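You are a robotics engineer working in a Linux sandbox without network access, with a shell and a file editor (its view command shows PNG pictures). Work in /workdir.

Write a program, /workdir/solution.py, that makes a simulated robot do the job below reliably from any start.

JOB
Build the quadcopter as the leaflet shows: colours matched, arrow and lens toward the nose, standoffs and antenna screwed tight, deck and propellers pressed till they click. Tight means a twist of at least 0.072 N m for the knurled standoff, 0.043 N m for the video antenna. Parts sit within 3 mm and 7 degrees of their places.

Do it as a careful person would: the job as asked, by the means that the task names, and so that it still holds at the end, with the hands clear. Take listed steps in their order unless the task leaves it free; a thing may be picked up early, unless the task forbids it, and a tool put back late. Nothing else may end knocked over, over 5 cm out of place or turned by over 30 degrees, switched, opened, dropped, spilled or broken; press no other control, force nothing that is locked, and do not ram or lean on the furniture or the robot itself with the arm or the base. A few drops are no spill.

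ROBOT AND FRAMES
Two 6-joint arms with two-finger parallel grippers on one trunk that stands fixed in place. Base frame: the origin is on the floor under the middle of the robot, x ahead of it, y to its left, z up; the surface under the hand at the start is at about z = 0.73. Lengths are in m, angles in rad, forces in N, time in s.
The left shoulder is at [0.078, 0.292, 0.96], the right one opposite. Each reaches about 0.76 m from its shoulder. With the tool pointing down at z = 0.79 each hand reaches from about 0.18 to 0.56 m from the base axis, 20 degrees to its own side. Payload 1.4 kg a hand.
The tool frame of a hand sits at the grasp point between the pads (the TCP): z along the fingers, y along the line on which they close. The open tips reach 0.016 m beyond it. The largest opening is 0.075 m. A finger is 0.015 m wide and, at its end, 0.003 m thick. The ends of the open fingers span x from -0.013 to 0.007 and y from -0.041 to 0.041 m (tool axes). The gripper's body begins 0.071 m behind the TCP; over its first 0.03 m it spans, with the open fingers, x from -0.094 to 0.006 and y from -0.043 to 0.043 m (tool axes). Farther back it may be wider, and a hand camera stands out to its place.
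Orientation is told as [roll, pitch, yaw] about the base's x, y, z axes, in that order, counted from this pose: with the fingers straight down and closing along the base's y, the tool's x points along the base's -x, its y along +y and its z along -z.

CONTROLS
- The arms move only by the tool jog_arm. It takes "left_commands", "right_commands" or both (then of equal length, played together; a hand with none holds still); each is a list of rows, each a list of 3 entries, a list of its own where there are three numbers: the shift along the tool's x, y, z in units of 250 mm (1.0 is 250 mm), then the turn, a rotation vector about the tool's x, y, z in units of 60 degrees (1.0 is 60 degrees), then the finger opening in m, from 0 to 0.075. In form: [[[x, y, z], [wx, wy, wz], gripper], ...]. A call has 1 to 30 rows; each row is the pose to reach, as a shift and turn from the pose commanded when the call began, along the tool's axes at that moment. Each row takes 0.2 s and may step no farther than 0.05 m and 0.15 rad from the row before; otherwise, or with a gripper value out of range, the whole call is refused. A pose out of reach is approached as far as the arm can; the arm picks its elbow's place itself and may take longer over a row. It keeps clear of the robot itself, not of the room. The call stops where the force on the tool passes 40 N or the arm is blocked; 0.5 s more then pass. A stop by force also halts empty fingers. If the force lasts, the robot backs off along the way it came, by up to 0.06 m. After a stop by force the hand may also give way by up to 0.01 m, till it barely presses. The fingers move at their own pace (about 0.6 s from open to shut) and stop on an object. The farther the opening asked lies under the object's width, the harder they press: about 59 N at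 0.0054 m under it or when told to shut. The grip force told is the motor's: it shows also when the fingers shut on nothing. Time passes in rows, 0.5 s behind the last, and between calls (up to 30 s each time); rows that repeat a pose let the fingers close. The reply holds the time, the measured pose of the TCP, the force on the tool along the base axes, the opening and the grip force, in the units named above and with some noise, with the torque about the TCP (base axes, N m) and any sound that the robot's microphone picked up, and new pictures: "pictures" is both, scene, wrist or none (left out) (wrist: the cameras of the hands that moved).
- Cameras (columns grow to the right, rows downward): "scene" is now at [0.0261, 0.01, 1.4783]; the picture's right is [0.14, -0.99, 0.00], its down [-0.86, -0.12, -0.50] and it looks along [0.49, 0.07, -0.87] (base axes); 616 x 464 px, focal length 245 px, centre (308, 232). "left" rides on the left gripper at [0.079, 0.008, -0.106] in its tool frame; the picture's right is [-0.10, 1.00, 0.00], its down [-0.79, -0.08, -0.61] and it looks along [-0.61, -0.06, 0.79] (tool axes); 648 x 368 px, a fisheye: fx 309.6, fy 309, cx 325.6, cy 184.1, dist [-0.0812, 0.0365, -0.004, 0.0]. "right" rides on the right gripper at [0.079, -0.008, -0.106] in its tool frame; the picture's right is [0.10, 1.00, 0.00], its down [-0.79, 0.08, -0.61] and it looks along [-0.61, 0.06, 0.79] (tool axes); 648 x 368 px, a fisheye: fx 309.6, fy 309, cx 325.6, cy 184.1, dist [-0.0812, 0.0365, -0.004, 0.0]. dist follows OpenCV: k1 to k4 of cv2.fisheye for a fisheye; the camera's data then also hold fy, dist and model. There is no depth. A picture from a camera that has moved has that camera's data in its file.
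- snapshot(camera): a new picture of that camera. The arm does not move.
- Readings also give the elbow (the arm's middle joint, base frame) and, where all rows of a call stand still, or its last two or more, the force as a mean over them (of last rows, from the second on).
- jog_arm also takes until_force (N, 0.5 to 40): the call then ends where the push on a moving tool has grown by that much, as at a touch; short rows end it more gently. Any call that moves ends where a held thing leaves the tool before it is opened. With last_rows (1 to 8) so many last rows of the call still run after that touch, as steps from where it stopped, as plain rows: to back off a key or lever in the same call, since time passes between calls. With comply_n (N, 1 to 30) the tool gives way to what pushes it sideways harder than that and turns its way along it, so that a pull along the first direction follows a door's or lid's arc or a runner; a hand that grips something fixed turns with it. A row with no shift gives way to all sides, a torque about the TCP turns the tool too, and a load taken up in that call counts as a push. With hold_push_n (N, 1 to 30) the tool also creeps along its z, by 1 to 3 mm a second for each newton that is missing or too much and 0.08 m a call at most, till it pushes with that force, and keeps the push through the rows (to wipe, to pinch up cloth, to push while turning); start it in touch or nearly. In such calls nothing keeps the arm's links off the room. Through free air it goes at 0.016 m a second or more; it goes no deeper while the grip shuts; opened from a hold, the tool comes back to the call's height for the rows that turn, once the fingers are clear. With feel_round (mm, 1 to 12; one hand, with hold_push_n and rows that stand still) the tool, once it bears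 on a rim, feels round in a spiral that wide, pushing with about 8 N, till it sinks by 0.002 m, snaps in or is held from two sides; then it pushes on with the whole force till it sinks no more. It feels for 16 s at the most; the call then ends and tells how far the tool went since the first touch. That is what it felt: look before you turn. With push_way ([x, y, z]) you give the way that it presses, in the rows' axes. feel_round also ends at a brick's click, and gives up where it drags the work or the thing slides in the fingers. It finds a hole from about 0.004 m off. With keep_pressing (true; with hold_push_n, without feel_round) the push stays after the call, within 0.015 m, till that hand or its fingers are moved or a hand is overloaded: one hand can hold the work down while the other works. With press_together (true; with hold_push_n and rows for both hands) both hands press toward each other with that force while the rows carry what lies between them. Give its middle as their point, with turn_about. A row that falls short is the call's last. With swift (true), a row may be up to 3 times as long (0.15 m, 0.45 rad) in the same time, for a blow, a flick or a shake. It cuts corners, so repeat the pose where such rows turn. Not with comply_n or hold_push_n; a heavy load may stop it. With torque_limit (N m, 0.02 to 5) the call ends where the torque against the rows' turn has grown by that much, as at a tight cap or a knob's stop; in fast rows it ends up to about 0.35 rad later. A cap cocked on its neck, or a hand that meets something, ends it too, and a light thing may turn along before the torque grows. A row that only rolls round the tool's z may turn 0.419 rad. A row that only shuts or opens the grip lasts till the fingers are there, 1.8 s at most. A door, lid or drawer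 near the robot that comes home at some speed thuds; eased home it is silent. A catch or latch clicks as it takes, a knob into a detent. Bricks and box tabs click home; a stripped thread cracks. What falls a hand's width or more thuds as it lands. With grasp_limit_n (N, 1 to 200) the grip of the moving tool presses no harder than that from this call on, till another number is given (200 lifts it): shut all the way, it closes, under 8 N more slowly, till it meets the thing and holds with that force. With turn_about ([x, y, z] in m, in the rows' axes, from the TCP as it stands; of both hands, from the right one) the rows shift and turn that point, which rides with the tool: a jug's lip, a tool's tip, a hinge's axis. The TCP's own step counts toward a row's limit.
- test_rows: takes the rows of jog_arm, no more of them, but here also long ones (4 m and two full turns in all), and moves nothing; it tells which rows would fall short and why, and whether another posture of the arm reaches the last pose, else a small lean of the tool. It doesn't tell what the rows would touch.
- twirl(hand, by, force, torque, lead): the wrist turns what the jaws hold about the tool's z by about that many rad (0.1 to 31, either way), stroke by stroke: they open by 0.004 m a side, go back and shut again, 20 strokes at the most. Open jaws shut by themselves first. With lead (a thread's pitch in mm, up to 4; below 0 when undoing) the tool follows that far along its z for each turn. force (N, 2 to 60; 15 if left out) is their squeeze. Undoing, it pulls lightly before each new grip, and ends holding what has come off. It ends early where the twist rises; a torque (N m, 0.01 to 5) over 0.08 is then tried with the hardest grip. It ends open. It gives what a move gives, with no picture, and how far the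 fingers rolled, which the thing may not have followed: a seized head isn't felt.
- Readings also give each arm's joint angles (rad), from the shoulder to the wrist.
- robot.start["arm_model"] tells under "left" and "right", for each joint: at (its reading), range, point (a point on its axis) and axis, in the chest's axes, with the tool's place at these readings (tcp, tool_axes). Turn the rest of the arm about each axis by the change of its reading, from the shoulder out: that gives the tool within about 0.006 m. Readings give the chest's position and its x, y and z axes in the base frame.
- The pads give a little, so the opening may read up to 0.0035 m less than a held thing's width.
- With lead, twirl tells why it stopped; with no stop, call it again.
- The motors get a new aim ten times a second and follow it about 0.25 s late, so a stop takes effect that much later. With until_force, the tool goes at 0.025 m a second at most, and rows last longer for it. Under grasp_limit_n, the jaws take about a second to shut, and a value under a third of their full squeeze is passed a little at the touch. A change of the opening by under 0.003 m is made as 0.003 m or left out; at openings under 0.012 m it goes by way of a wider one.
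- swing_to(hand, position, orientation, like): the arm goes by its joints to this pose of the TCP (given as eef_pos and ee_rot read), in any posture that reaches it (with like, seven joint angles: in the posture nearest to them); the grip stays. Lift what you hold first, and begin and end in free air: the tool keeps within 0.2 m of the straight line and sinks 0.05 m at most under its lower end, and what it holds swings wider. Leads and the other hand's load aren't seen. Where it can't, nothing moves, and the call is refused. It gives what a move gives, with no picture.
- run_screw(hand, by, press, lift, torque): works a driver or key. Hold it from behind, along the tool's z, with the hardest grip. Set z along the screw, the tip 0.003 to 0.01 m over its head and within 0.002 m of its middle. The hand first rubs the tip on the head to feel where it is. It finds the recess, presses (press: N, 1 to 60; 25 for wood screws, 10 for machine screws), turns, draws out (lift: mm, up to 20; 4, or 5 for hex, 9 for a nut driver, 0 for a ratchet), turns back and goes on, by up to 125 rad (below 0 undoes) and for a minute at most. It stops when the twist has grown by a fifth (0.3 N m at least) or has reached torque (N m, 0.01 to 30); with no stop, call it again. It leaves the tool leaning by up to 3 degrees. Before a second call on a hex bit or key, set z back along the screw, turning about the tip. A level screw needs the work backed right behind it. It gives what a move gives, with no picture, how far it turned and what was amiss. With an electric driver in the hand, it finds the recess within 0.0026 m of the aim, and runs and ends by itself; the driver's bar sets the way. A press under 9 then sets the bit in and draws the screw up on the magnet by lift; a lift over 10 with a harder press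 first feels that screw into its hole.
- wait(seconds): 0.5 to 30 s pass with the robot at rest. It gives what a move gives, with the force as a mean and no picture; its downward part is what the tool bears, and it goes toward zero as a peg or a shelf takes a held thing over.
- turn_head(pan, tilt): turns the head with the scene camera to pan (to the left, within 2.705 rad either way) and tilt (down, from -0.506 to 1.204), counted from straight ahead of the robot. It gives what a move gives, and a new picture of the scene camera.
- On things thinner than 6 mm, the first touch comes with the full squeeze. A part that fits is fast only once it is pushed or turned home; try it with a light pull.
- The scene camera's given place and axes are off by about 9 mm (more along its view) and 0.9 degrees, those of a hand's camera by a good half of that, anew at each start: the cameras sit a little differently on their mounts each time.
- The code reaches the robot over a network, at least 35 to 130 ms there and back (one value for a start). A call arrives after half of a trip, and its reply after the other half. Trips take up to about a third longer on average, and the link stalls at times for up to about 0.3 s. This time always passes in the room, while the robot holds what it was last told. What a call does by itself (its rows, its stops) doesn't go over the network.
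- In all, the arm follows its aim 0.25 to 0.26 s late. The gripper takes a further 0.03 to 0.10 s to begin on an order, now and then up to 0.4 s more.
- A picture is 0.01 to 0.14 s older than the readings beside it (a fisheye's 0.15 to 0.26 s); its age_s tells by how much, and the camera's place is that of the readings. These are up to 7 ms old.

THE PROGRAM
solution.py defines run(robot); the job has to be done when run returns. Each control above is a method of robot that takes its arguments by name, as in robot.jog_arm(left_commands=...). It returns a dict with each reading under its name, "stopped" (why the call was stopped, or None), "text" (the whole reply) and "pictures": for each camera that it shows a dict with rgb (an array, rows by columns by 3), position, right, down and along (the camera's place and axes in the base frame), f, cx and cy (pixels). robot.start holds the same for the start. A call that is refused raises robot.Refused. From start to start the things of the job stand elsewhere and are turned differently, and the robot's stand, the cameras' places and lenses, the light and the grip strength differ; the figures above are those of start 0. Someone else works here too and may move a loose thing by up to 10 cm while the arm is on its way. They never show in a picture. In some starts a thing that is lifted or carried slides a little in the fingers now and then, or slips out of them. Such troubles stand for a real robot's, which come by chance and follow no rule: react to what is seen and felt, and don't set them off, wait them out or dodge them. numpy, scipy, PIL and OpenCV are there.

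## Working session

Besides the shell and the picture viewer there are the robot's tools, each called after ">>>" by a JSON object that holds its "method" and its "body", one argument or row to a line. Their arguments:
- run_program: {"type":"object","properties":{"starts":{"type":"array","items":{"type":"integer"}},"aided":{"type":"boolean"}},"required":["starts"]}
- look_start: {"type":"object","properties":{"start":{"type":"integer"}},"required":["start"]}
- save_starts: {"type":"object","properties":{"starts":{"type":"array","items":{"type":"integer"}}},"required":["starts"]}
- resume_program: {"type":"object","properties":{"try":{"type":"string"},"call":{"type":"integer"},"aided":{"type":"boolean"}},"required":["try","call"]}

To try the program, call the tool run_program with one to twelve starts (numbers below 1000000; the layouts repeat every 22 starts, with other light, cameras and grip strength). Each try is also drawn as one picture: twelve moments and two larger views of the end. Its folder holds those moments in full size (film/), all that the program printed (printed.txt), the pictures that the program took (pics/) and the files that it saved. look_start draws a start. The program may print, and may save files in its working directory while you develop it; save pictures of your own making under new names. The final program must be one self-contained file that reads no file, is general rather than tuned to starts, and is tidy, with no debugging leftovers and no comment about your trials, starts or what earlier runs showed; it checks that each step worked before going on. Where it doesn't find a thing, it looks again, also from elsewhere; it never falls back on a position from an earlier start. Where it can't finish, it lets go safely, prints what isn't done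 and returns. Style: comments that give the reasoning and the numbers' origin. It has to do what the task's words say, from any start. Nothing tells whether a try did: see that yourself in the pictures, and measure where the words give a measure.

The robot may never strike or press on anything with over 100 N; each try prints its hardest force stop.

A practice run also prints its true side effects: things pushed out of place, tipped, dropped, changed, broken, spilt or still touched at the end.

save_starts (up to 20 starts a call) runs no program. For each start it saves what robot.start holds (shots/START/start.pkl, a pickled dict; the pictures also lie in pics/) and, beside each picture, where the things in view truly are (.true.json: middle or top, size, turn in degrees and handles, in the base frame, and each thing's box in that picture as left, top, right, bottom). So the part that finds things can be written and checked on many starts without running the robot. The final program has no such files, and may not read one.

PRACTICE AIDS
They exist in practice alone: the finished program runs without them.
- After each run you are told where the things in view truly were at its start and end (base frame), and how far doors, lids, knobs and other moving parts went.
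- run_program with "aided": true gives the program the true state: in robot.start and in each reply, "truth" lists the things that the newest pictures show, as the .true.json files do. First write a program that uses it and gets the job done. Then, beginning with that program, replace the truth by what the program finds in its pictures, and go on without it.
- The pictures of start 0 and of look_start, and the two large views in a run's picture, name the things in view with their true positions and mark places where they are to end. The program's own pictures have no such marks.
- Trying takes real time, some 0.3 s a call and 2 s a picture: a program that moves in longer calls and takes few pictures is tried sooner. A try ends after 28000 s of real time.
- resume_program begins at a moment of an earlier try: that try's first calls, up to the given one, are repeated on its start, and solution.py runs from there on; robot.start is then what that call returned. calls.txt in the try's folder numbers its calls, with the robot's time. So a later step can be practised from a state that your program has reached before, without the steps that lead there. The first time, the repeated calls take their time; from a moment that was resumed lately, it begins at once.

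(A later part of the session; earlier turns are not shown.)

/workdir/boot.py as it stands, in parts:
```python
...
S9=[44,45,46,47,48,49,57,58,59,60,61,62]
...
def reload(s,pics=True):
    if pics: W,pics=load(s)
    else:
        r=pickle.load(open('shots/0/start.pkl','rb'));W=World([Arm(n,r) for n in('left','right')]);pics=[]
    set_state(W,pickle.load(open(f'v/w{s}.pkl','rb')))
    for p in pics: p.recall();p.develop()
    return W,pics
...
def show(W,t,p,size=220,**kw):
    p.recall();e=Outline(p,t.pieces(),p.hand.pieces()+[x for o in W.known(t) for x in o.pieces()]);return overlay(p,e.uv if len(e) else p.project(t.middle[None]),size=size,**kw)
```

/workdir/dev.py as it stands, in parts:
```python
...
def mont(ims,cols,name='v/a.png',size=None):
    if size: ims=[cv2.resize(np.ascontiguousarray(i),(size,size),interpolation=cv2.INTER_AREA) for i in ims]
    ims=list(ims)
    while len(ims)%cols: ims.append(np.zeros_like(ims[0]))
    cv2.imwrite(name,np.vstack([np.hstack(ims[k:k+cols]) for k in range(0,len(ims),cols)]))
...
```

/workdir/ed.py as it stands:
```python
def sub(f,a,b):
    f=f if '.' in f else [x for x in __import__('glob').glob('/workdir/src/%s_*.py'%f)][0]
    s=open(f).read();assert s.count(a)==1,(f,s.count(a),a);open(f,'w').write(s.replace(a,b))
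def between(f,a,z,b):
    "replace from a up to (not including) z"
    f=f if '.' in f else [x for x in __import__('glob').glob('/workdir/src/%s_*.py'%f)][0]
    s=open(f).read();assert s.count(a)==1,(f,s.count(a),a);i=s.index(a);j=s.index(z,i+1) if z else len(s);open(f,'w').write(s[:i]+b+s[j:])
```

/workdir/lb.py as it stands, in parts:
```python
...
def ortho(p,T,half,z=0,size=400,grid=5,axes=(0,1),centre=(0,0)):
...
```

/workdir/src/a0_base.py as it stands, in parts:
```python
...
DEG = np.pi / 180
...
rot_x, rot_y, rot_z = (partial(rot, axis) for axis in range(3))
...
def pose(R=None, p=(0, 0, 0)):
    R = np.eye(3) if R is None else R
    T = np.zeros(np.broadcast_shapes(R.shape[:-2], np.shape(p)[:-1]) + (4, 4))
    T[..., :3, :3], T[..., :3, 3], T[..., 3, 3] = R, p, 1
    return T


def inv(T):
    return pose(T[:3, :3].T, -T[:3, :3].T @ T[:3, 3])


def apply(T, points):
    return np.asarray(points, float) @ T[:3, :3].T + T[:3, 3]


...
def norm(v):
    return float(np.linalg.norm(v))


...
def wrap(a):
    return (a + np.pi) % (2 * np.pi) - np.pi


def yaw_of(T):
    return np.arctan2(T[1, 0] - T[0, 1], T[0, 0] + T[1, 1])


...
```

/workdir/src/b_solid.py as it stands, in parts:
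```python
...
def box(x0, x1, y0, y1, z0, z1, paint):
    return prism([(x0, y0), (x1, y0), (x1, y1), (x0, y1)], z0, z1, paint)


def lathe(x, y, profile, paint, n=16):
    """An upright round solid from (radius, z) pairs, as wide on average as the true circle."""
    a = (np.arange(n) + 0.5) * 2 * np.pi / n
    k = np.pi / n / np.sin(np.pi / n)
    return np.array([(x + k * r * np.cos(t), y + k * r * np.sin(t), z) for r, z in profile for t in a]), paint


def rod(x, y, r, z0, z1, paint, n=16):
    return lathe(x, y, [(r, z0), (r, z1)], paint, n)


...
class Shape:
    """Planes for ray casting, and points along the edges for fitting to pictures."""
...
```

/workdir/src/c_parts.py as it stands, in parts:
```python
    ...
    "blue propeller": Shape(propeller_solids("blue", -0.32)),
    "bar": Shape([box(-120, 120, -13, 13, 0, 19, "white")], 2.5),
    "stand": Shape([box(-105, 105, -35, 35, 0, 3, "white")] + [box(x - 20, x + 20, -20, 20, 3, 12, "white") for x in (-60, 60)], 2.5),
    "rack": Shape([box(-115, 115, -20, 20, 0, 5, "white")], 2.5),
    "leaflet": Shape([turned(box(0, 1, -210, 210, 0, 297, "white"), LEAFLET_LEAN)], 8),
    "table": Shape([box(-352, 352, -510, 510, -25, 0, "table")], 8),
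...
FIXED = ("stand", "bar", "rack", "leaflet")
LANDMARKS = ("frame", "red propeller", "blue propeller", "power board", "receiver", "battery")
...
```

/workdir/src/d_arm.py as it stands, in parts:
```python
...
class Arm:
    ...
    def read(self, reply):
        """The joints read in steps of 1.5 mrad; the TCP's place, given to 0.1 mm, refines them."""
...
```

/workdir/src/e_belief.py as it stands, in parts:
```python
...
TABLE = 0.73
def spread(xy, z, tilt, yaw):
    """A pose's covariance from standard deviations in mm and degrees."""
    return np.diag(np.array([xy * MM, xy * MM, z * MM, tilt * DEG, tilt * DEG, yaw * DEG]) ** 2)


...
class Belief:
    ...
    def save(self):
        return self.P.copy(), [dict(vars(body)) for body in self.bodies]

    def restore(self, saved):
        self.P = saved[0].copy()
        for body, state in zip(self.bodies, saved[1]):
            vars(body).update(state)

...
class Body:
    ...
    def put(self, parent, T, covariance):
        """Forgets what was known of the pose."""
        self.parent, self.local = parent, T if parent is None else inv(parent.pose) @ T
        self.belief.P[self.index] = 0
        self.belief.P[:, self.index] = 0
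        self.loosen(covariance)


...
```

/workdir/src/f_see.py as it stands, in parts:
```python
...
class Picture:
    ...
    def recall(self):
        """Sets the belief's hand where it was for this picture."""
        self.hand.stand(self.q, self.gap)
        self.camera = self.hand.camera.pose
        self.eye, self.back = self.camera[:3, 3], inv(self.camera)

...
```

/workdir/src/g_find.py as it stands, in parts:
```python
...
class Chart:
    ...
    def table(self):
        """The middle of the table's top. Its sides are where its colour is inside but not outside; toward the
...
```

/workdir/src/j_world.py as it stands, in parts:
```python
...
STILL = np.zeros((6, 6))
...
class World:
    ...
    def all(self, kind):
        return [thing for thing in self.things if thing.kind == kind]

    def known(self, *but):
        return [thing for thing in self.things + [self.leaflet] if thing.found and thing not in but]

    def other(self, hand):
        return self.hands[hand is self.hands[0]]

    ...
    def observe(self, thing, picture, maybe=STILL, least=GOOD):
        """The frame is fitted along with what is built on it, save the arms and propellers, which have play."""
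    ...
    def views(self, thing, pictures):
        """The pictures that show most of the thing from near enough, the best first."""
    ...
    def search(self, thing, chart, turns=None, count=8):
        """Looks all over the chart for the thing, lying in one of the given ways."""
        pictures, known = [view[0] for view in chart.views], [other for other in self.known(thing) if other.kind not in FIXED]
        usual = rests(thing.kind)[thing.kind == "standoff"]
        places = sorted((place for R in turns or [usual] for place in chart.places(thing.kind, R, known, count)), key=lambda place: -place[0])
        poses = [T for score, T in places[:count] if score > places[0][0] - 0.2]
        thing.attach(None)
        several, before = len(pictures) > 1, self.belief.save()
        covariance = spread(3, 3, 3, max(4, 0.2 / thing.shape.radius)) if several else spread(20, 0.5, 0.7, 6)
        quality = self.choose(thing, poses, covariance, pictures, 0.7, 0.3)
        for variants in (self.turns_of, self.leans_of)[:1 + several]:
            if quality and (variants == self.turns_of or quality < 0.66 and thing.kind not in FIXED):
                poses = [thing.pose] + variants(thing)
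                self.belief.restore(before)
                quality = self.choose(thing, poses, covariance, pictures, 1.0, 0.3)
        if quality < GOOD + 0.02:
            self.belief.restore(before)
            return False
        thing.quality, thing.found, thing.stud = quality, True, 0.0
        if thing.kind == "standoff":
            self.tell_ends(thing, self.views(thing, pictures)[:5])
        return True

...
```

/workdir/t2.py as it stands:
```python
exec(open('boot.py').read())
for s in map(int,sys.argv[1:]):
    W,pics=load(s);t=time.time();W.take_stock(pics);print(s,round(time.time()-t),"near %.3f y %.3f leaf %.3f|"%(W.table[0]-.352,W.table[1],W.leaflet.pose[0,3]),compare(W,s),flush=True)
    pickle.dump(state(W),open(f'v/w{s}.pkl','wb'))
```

View /workdir/v/a.png

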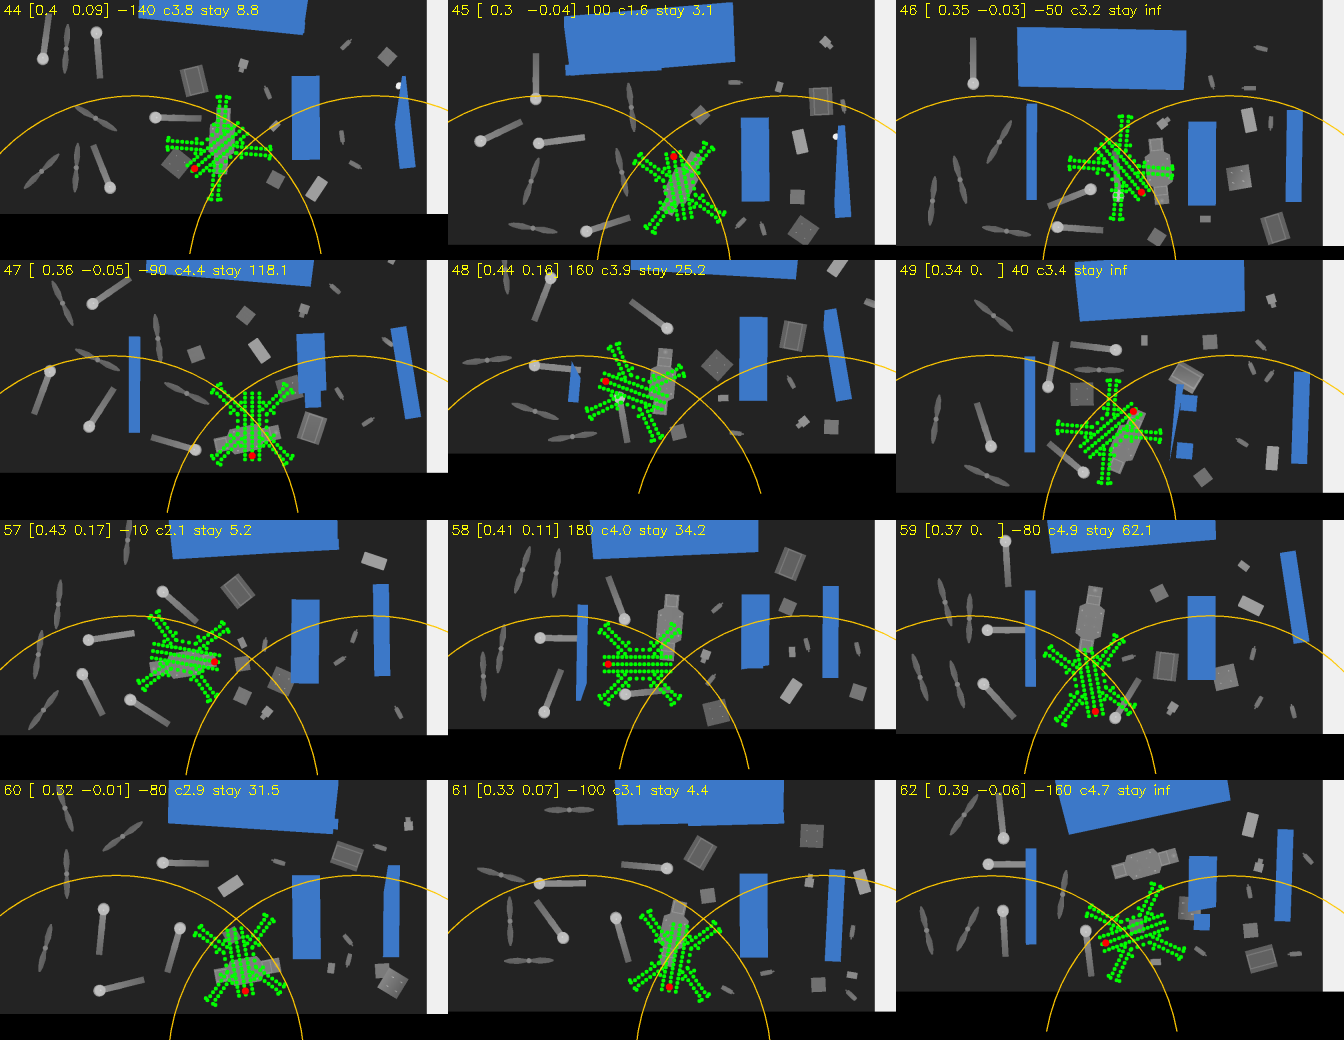

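```bash
cd /workdir && cat > t4.py <<'EOF'
exec(open('boot.py').read())
for s in S9:
    W,_=reload(s,False);o=np.array([W.table[0]-.352,W.table[1],TABLE])
    print(s,' | '.join('%s %.2f %s y%4.0f t%.1f'%(k,t.quality,np.round((t.pose[:3,3]-o)*1000).astype(int),wrap(2*yaw_of(t.pose))/2/DEG,np.degrees(np.arccos(t.pose[2,2]))) for k in ('stand','bar','rack') for t in W.all(k)))
EOF
./py t4.py
```

```text
44 stand 0.91 [ 240 -205    0] y   0 t0.2 | bar 0.76 [475 -83   0] y  85 t5.2 | rack 0.86 [ 229 -448   -3] y   6 t6.2
45 stand 0.92 [ 213 -209    0] y   1 t0.2 | bar 0.69 [442 146   2] y -87 t3.4 | rack 0.88 [ 182 -421   -3] y   4 t8.3
46 stand 0.92 [ 206 -206    0] y  -0 t1.2 | bar 0.67 [235 219 -15] y  -0 t3.3 | rack 0.82 [ 225 -436    0] y  -1 t0.2
47 stand 0.85 [ 243 -220    0] y   2 t4.0 | bar 0.70 [220 225  -6] y  -0 t11.0 | rack 0.79 [ 250 -455    4] y   9 t3.2
48 stand 0.89 [ 236 -204    0] y  -0 t0.1 | bar 0.82 [247 237 -21] y  -5 t5.4 | rack 0.93 [ 246 -411   -1] y  10 t6.0
49 stand 0.78 [ 164 -167   -4] y  -5 t2.3 | bar 0.78 [221 227  -8] y   0 t5.8 | rack 0.79 [ 187 -452    0] y  -2 t0.7
57 stand 0.93 [ 234 -203    0] y  -1 t1.5 | bar 0.76 [ 470 -168    0] y -87 t2.9 | rack 0.93 [ 262 -394    0] y   1 t0.7
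58 stand 0.84 [ 232 -209    0] y  -0 t2.0 | bar 0.76 [191 226 -16] y  -1 t4.9 | rack 0.85 [ 242 -397    0] y  -0 t1.1
59 stand 0.87 [ 239 -205    2] y   0 t0.4 | bar 0.78 [239 224  -9] y   0 t3.8 | rack 0.84 [ 341 -437   -2] y   9 t2.9
60 stand 0.90 [ 241 -206    0] y   1 t0.1 | bar 0.69 [ 480 -166   -2] y  87 t3.3 | rack 0.85 [ 257 -419   -1] y  -0 t7.4
61 stand 0.87 [ 239 -205    0] y   0 t0.1 | bar 0.62 [ 479 -161    0] y -89 t7.6 | rack 0.91 [ 240 -408    0] y  -3 t0.7
62 stand 0.86 [ 234 -206    0] y  -1 t5.0 | bar 0.78 [238 223  -6] y   0 t5.3 | rack 0.84 [ 290 -411    0] y  -2 t0.6
```

```bash
cd /workdir && cat > t4.py <<'EOF'
exec(open('boot.py').read())
ims=[]
for s in (44,47,58,61):
    W,pics=reload(s);o=np.array([W.table[0]-.352,W.table[1],TABLE])
    for k,p0 in (('bar',(.24,.225,0)),('rack',(.24,-.405,0)),('stand',(.24,-.205,0))):
        t=W.all(k)[0];t.put(None,pose(None,o+p0),STILL)
        for p in W.views(t,pics)[:1+(k!='stand')]:
            for u in W.known(t):
                if u.kind in LANDMARKS and W.views(u,[p]): W.observe(u,p)
            ims.append(show(W,t,p,260))
mont(ims,5)
EOF
./py t4.py
```

```text
(no output)
```

View /workdir/v/a.png

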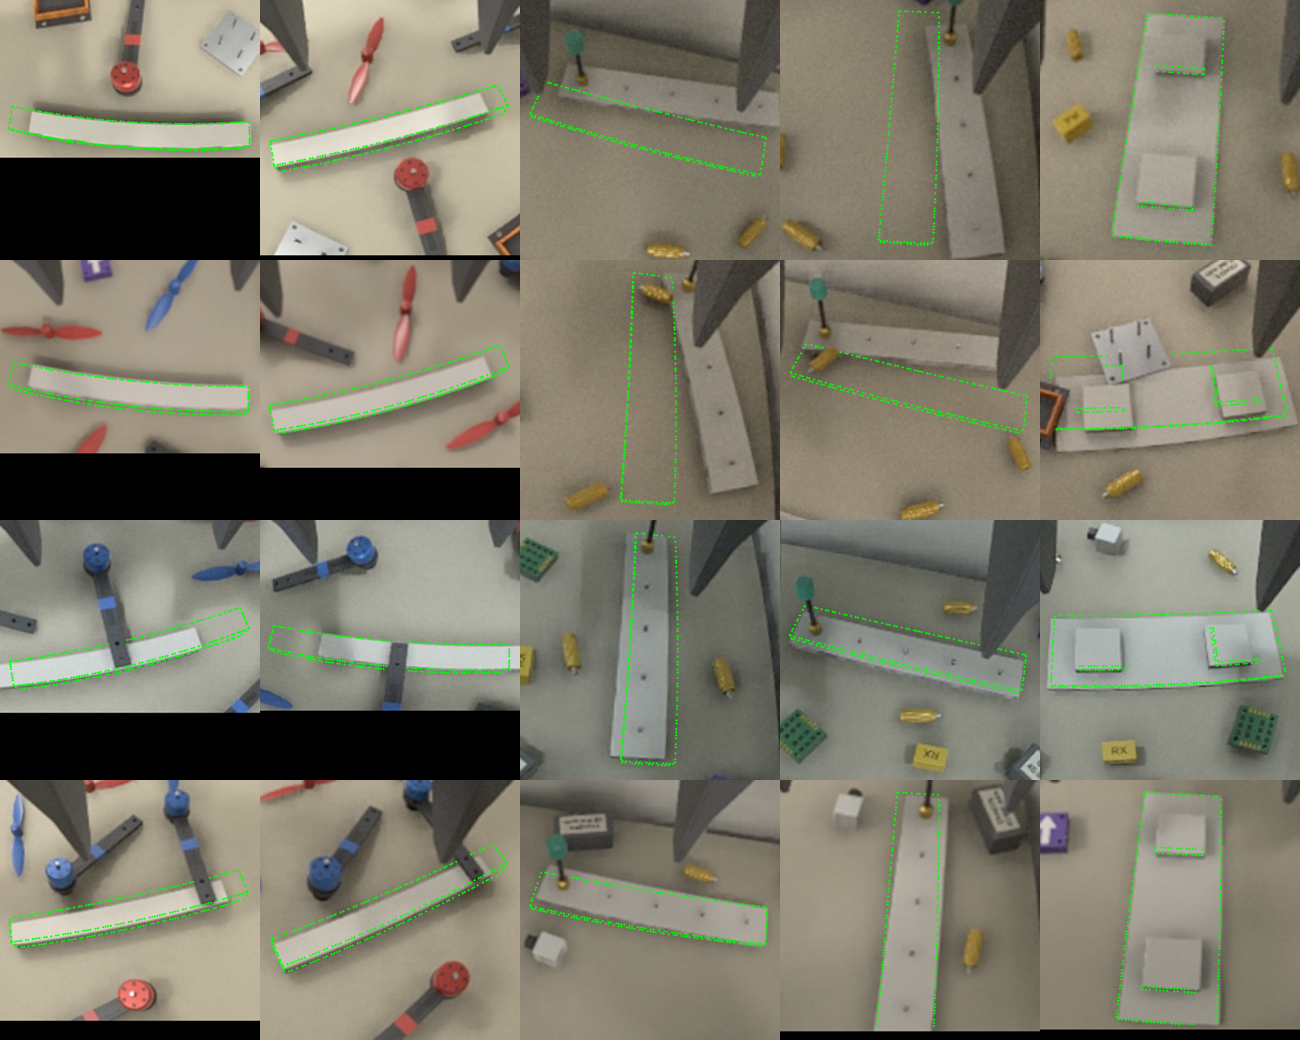

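```bash
cd /workdir && cat > t4.py <<'EOF'
exec(open('boot.py').read())
k=sys.argv[1]
mk={'bar':lambda p:[box(-p[0],p[0],-p[1],p[1],0,p[2],'white')],'rack':lambda p:[box(-p[0],p[0],-p[1],p[1],0,p[2],'white')],
    'stand':lambda p:[box(-p[0],p[0],-p[1],p[1],0,p[2],'white')]+[box(x-p[4],x+p[4],-p[4],p[4],p[2],p[5],'white') for x in (-p[3],p[3])],
    'antenna':lambda p:[rod(0,0,p[0],0,p[1],'brass'),rod(0,0,p[2],p[1],p[3],'black',12),lathe(0,0,[(p[4]-p[6],p[3]),(p[4],p[3]+p[6]),(p[4],p[5]-p[6]),(p[4]-p[6],p[5])],'teal')]}[k]
p=np.array({'bar':(110,11,15),'rack':(115,20,5),'stand':(105,35,3,60,20,12),'antenna':(6,10,2.2,50,8,66,1.5)}[k],float)
D=[]
for s in (46,49,59,62,48,58) if k=='bar' else (44,48,57,58,60,61):
    W,pics=reload(s);t=W.all(k)[0]
    T=pose(rot_z(yaw_of(t.pose)),(*t.pose[:2,3],TABLE+.005*(k=='antenna')));t.put(None,T,spread(8,0.2,.1,2));V=W.views(t,pics)[:3]
    t.shape=Shape(mk(p),2.5 if k!='antenna' else 1.2)
    for v in V: W.observe(t,v)
    D.append((W,t,V,t.pose,W.belief.save()))
def score(p):
    sh=Shape(mk(p),2.5 if k!='antenna' else 1.2);q=[]
    for W,t,V,T,sv in D:
        W.belief.restore(sv);t.shape=sh;t.put(None,T,spread(2,.2 if k!='antenna' else 2,.1 if k!='antenna' else 2,1));q+=[W.observe(t,v).support for v in V]
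    return np.mean(q)
best=score(p);print(best)
for st in (3,1.5,.7) if k!='antenna' else (2,1,.5):
    for i in range(len(p)):
        for d in (st,-st):
            while True:
                q=p.copy();q[i]+=d
                if q[i]<=0.1: break
                sc=score(q)
                if sc>best+.001: best,p=sc,q
                else: break
    print(k,p,best,flush=True)
for W,t,V,T,sv in D: print(((t.pose[:3,3]-(0,0,TABLE))*1000).round(1),end=' ')
EOF
(./py t4.py bar; ./py t4.py stand) > v/o1.txt 2>&1 & (./py t4.py rack; ./py t4.py antenna) > v/o2.txt 2>&1; wait; cat v/o1.txt v/o2.txt
```

```text
0.6384947422013372
bar [110.  11.  18.] 0.6659809885190343
bar [108.5  12.5  10.5] 0.7930153565155952
bar [112.   12.5  10.5] 0.8109788803716527
[380.2 196.4   0.1] [418.2 197.5  -0. ] [466.1 148.4   0. ] [470.4 199.8   0. ] [527.  301.2   0.1] [443.9 253.6   0.1] 0.8063844100240835
stand [105.  35.   3.  57.  20.  12.] 0.8282137363199138
stand [102.   35.    1.5  57.   20.   10.5] 0.8897568690259265
stand [102.7  35.    1.5  57.   20.7  10.5] 0.9169652354792306
[ 473.9 -126.4    0.2] [ 521.3 -134.1    0.2] [ 465.4 -133.6    0.2] [ 482.9 -178.2    0.2] [ 423.7 -175.8    0.2] [ 427.9 -126.     0.3] 0.7753637047437584
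rack [112.  20.   2.] 0.8456030107931274
rack [113.5  20.    2. ] 0.853934157107357
rack [113.5  20.    1.3] 0.8556033135776826
[ 464.1 -369.6   -0. ] [ 533.4 -342.4    0. ] [ 494.9 -325.5    0.1] [ 490.7 -367.8    0.1] [ 441.3 -389.6    0. ] [ 431.  -330.6   -0. ] 0.7324814405035005
antenna [ 6.   8.   2.2 50.   8.  68.   1.5] 0.7564201369456963
antenna [ 6.   8.   2.2 50.   8.  68.   2.5] 0.7586063002737289
antenna [ 6.   8.   2.2 50.   8.  69.   2.5] 0.7698484570508911
[ 552.9 -357.7    7.2] [ 621.5 -326.     6.5] [ 584.6 -324.2    8.6] [ 579.  -367.1    8.4] [ 531.3 -390.9    5.2] [ 519.9 -334.7    9. ] 
```

```bash
cd /workdir && ./py - <<'EOF'
from ed import *
between('c','    "bar": Shape','    "leaflet": Shape','''    "bar": Shape([box(-111.5, 111.5, -12.5, 12.5, 0, 11.5, "white")], 2.5),
    "stand": Shape([box(-102.5, 102.5, -35, 35, 0, 2, "white")] + [box(x - 20.5, x + 20.5, -20.5, 20.5, 2, 11, "white") for x in (-57, 57)], 2.5),
    "rack": Shape([box(-113, 113, -20, 20, 0, 2, "white")], 2.5),
''')
sub('j','''        covariance = spread(3, 3, 3, max(4, 0.2 / thing.shape.radius)) if several else spread(20, 0.5, 0.7, 6)
''','''        covariance = spread(3, 3, 3, max(4, 0.2 / thing.shape.radius)) if several else spread(20, 0.5, 0.7, 6)
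        if thing.kind in FIXED:
            covariance = spread(5, 0.7, 0.1, 3)
''')
sub('j','''[other for other in self.known(thing) if other.kind not in FIXED]
''','''[other for other in self.known(thing) if other.kind not in FIXED or thing.kind in FIXED]
''')
EOF
(./py t2.py 44 45 46 47 48 49 > v/o1.txt) & (./py t2.py 57 58 59 60 61 62 > v/o2.txt); wait; cat v/o1.txt v/o2.txt
cat > t4.py <<'EOF'
exec(open('lb.py').read())
ims=[]
for s in S9:
    W,_=reload(s,False);o=np.array([W.table[0]-.352,W.table[1],TABLE])
    print(s,' | '.join('%s %.2f %s y%4.0f'%(k,t.quality,np.round((t.pose[:3,3]-o)*1000).astype(int),wrap(2*yaw_of(t.pose))/2/DEG) for k in ('stand','bar','rack') for t in W.all(k)),apply(inv(W.all('rack')[0].pose),W.all('antenna')[0].pose[:3,3])*1000)
for s in (57,58,60,61):
    W,pics=reload(s);t=W.all('antenna')[0];r=W.all('rack')[0]
    V=W.views(t,pics)[:6];V=sorted(V,key=lambda p:(p.recall(),(p.eye[2]-.76)/norm(p.eye-t.middle))[1])
    for p in V[:2]:
        W.observe(r,p);W.observe(t,p);p.recall();e=p.eye-t.pose[:3,3];T=pose(rot_z(np.arctan2(e[1],e[0])+np.pi/2),(*t.pose[:2,3],TABLE));ims.append(ortho(p,T,45,0,320,axes=(0,2),centre=(0,38),grid=10))
    p=W.views(r,pics)[0];W.observe(r,p);ims.append(ortho(p,r.pose,120,2,320,grid=20))
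mont(ims,3)
EOF
./py t4.py
```

```text
44 18 near 0.236 y 0.078 leaf 0.703| 
45 18 near 0.158 y -0.021 leaf 0.596| decd 0.60, stas 0.56
46 23 near 0.155 y -0.027 leaf 0.547| reda 0.61, decd 0.64, flight controller MISSING, powb 0.59
47 19 near 0.239 y 0.021 leaf 0.720| stas 0.62, stas 0.58
48 20 near 0.287 y 0.069 leaf 0.733| 
49 18 near 0.188 y -0.027 leaf 0.627| 
57 19 near 0.233 y 0.069 leaf 0.684| 
58 16 near 0.248 y 0.030 leaf 0.680| stas 0.64
59 18 near 0.236 y -0.075 leaf 0.703| power board MISSING, recr 0.90 OFF 3/9, clap 0.65
60 22 near 0.185 y 0.030 leaf 0.646| decd 0.66, flic 0.63, clap 0.62
61 21 near 0.191 y 0.078 leaf 0.660| 
62 15 near 0.242 y -0.021 leaf 0.675| 
44 stand 0.96 [ 237 -205    0] y   0 | bar 0.94 [229 225   0] y   0 | rack 0.90 [ 228 -447    0] y   7 [89.52  0.29  4.72]
45 stand 0.92 [ 213 -209    1] y   1 | bar 0.86 [237 222   0] y   7 | rack 0.92 [ 182 -420    0] y   5 [87.95  3.73 12.54]
46 stand 0.95 [ 204 -206    1] y  -0 | bar 0.91 [199 222   0] y  -0 | rack 0.88 [ 229 -439    0] y  -1 [87.87  3.38 10.8 ]
47 stand 0.91 [ 245 -220    1] y   3 | bar 0.85 [230 222   0] y  -0 | rack 0.88 [ 251 -456    2] y  10 [90.   -2.33  2.88]
48 stand 0.95 [ 233 -203    0] y  -1 | bar 0.83 [240 233   0] y  -6 | rack 0.96 [ 246 -411    0] y  10 [87.49  1.16  8.1 ]
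49 stand 0.95 [ 191 -170    2] y  -5 | bar 0.89 [230 225   0] y  -0 | rack 0.85 [ 188 -454    0] y  -1 [-86.32  -3.31  12.4 ]
57 stand 0.97 [ 232 -203    1] y  -1 | bar 0.87 [284 237   0] y   9 | rack 0.94 [ 261 -394    0] y   1 [87.89  0.03 10.81]
58 stand 0.96 [ 234 -208    0] y   0 | bar 0.88 [196 223   1] y  -1 | rack 0.87 [ 242 -397    0] y   0 [-85.98  -2.16  11.1 ]
59 stand 0.88 [ 237 -205    3] y   0 | bar 0.94 [230 223   0] y  -0 | rack 0.90 [ 340 -436    0] y  10 [97.8  -8.07 -2.97]
60 stand 0.95 [ 238 -206    0] y   1 | bar 0.87 [227 222   0] y   1 | rack 0.90 [ 256 -419    0] y   0 [89.38 -0.93  5.92]
61 stand 0.94 [ 236 -204    0] y  -0 | bar 0.84 [230 223   0] y   0 | rack 0.96 [ 239 -408    0] y  -3 [-88.08  -0.12  10.4 ]
62 stand 0.92 [ 233 -206    3] y  -1 | bar 0.95 [228 221   0] y  -0 | rack 0.89 [ 290 -413    0] y  -1 [-101.21    7.32    2.2 ]
```

View /workdir/v/a.png

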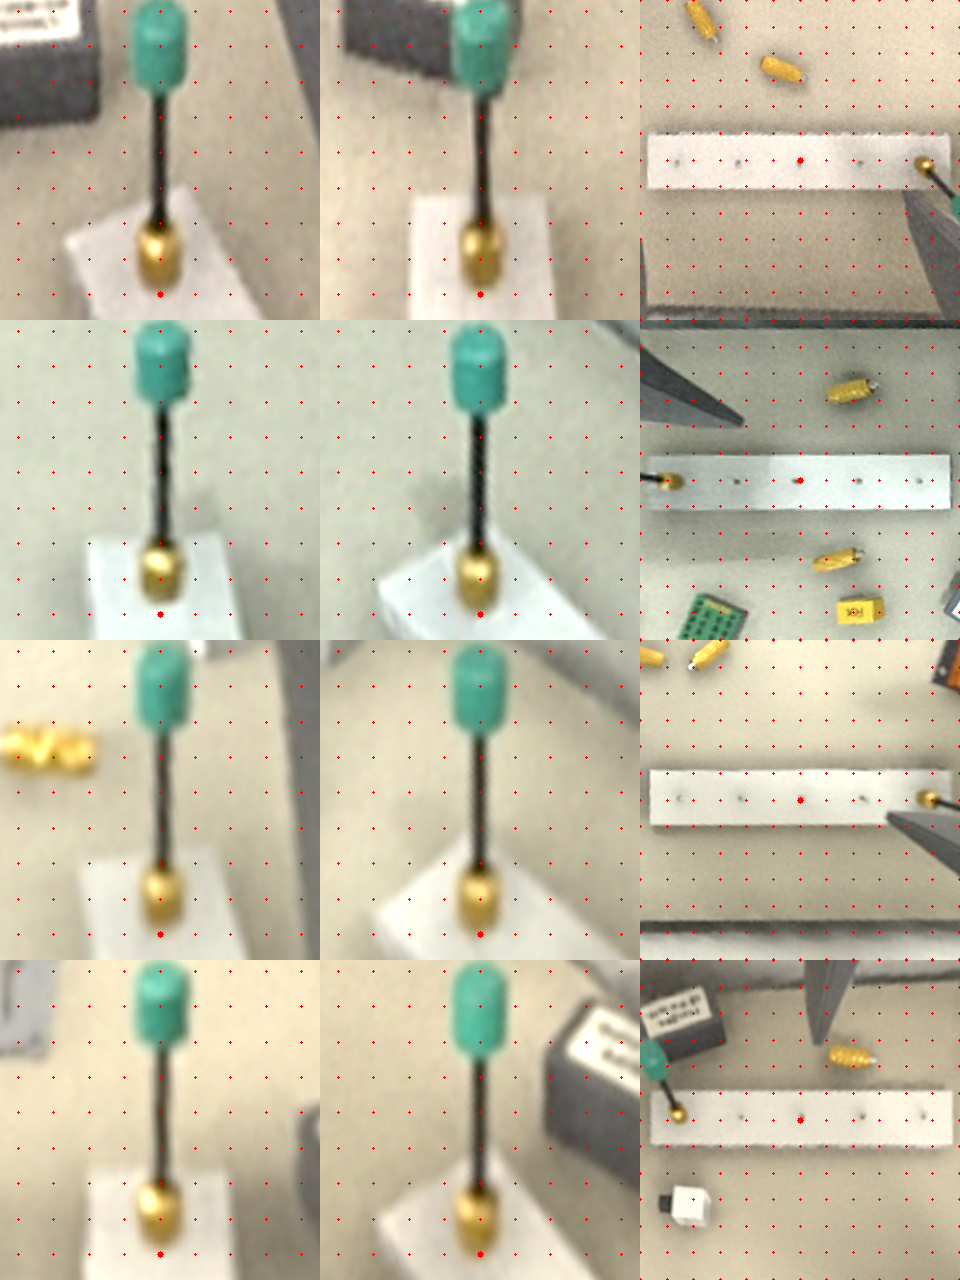

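```bash
cd /workdir && cat > t4.py <<'EOF'
exec(open('lb.py').read())
mk=lambda p:[lathe(0,0,[(p[0],0),(p[0],p[1]-p[7]),(p[0]-p[7],p[1])],'brass'),rod(0,0,p[2],p[1],p[3],'black',12),lathe(0,0,[(p[4]-p[6],p[3]),(p[4],p[3]+p[6]),(p[4],p[5]-p[6]),(p[4]-p[6],p[5])],'teal')]
p=np.array((6,13,2.,55,7.5,73,1.5,1.5),float)
D=[]
for s in (44,48,57,58,60,61):
    W,pics=reload(s);t=W.all('antenna')[0];r=W.all('rack')[0];x=np.sign(apply(inv(r.pose),t.middle)[0])*.092
    t.put(r,r.pose@pose(None,(x,0,.002)),spread(.3,.1,.3,1))
    for v in W.views(t,pics)[:5]:
        if W.observe(r,v).quality>.7: D.append((W,t,v,W.belief.save()))
def score(p):
    sh=Shape(mk(p));q=[]
    for W,t,v,sv in D:
        W.belief.restore(sv);t.shape=sh;q+=[W.observe(t,v).support]
    return np.mean(q)
best=score(p);print(best,len(D))
for st in (3,1.5,.7,.3):
    for i in range(len(p)):
        for d in (st,-st):
            while True:
                q=p.copy();q[i]+=d*(1 if i in(1,3,5) else .4)
                if q[i]<=0.1: break
                sc=score(q)
                if sc>best+.001: best,p=sc,q
                else: break
    print(p,best,flush=True)
ims=[]
for W,t,v,sv in D[:18]:
    W.belief.restore(sv);t.shape=Shape(mk(p));W.observe(t,v);ims.append(show(W,t,v,215))
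mont(ims,6)
EOF
./py t4.py
```

```text
0.7611574079060696 30
[ 6.  10.   2.  55.   7.5 73.   1.5  2.7] 0.7899163325883677
[ 6.  10.   2.  55.   7.5 73.   1.5  2.7] 0.7899163325883677
[ 6.28 10.7   2.28 54.3   7.5  72.3   1.5   2.7 ] 0.8085139041032191
[ 6.04 10.7   2.28 54.3   7.5  72.3   1.62  2.7 ] 0.8166797867304808
```

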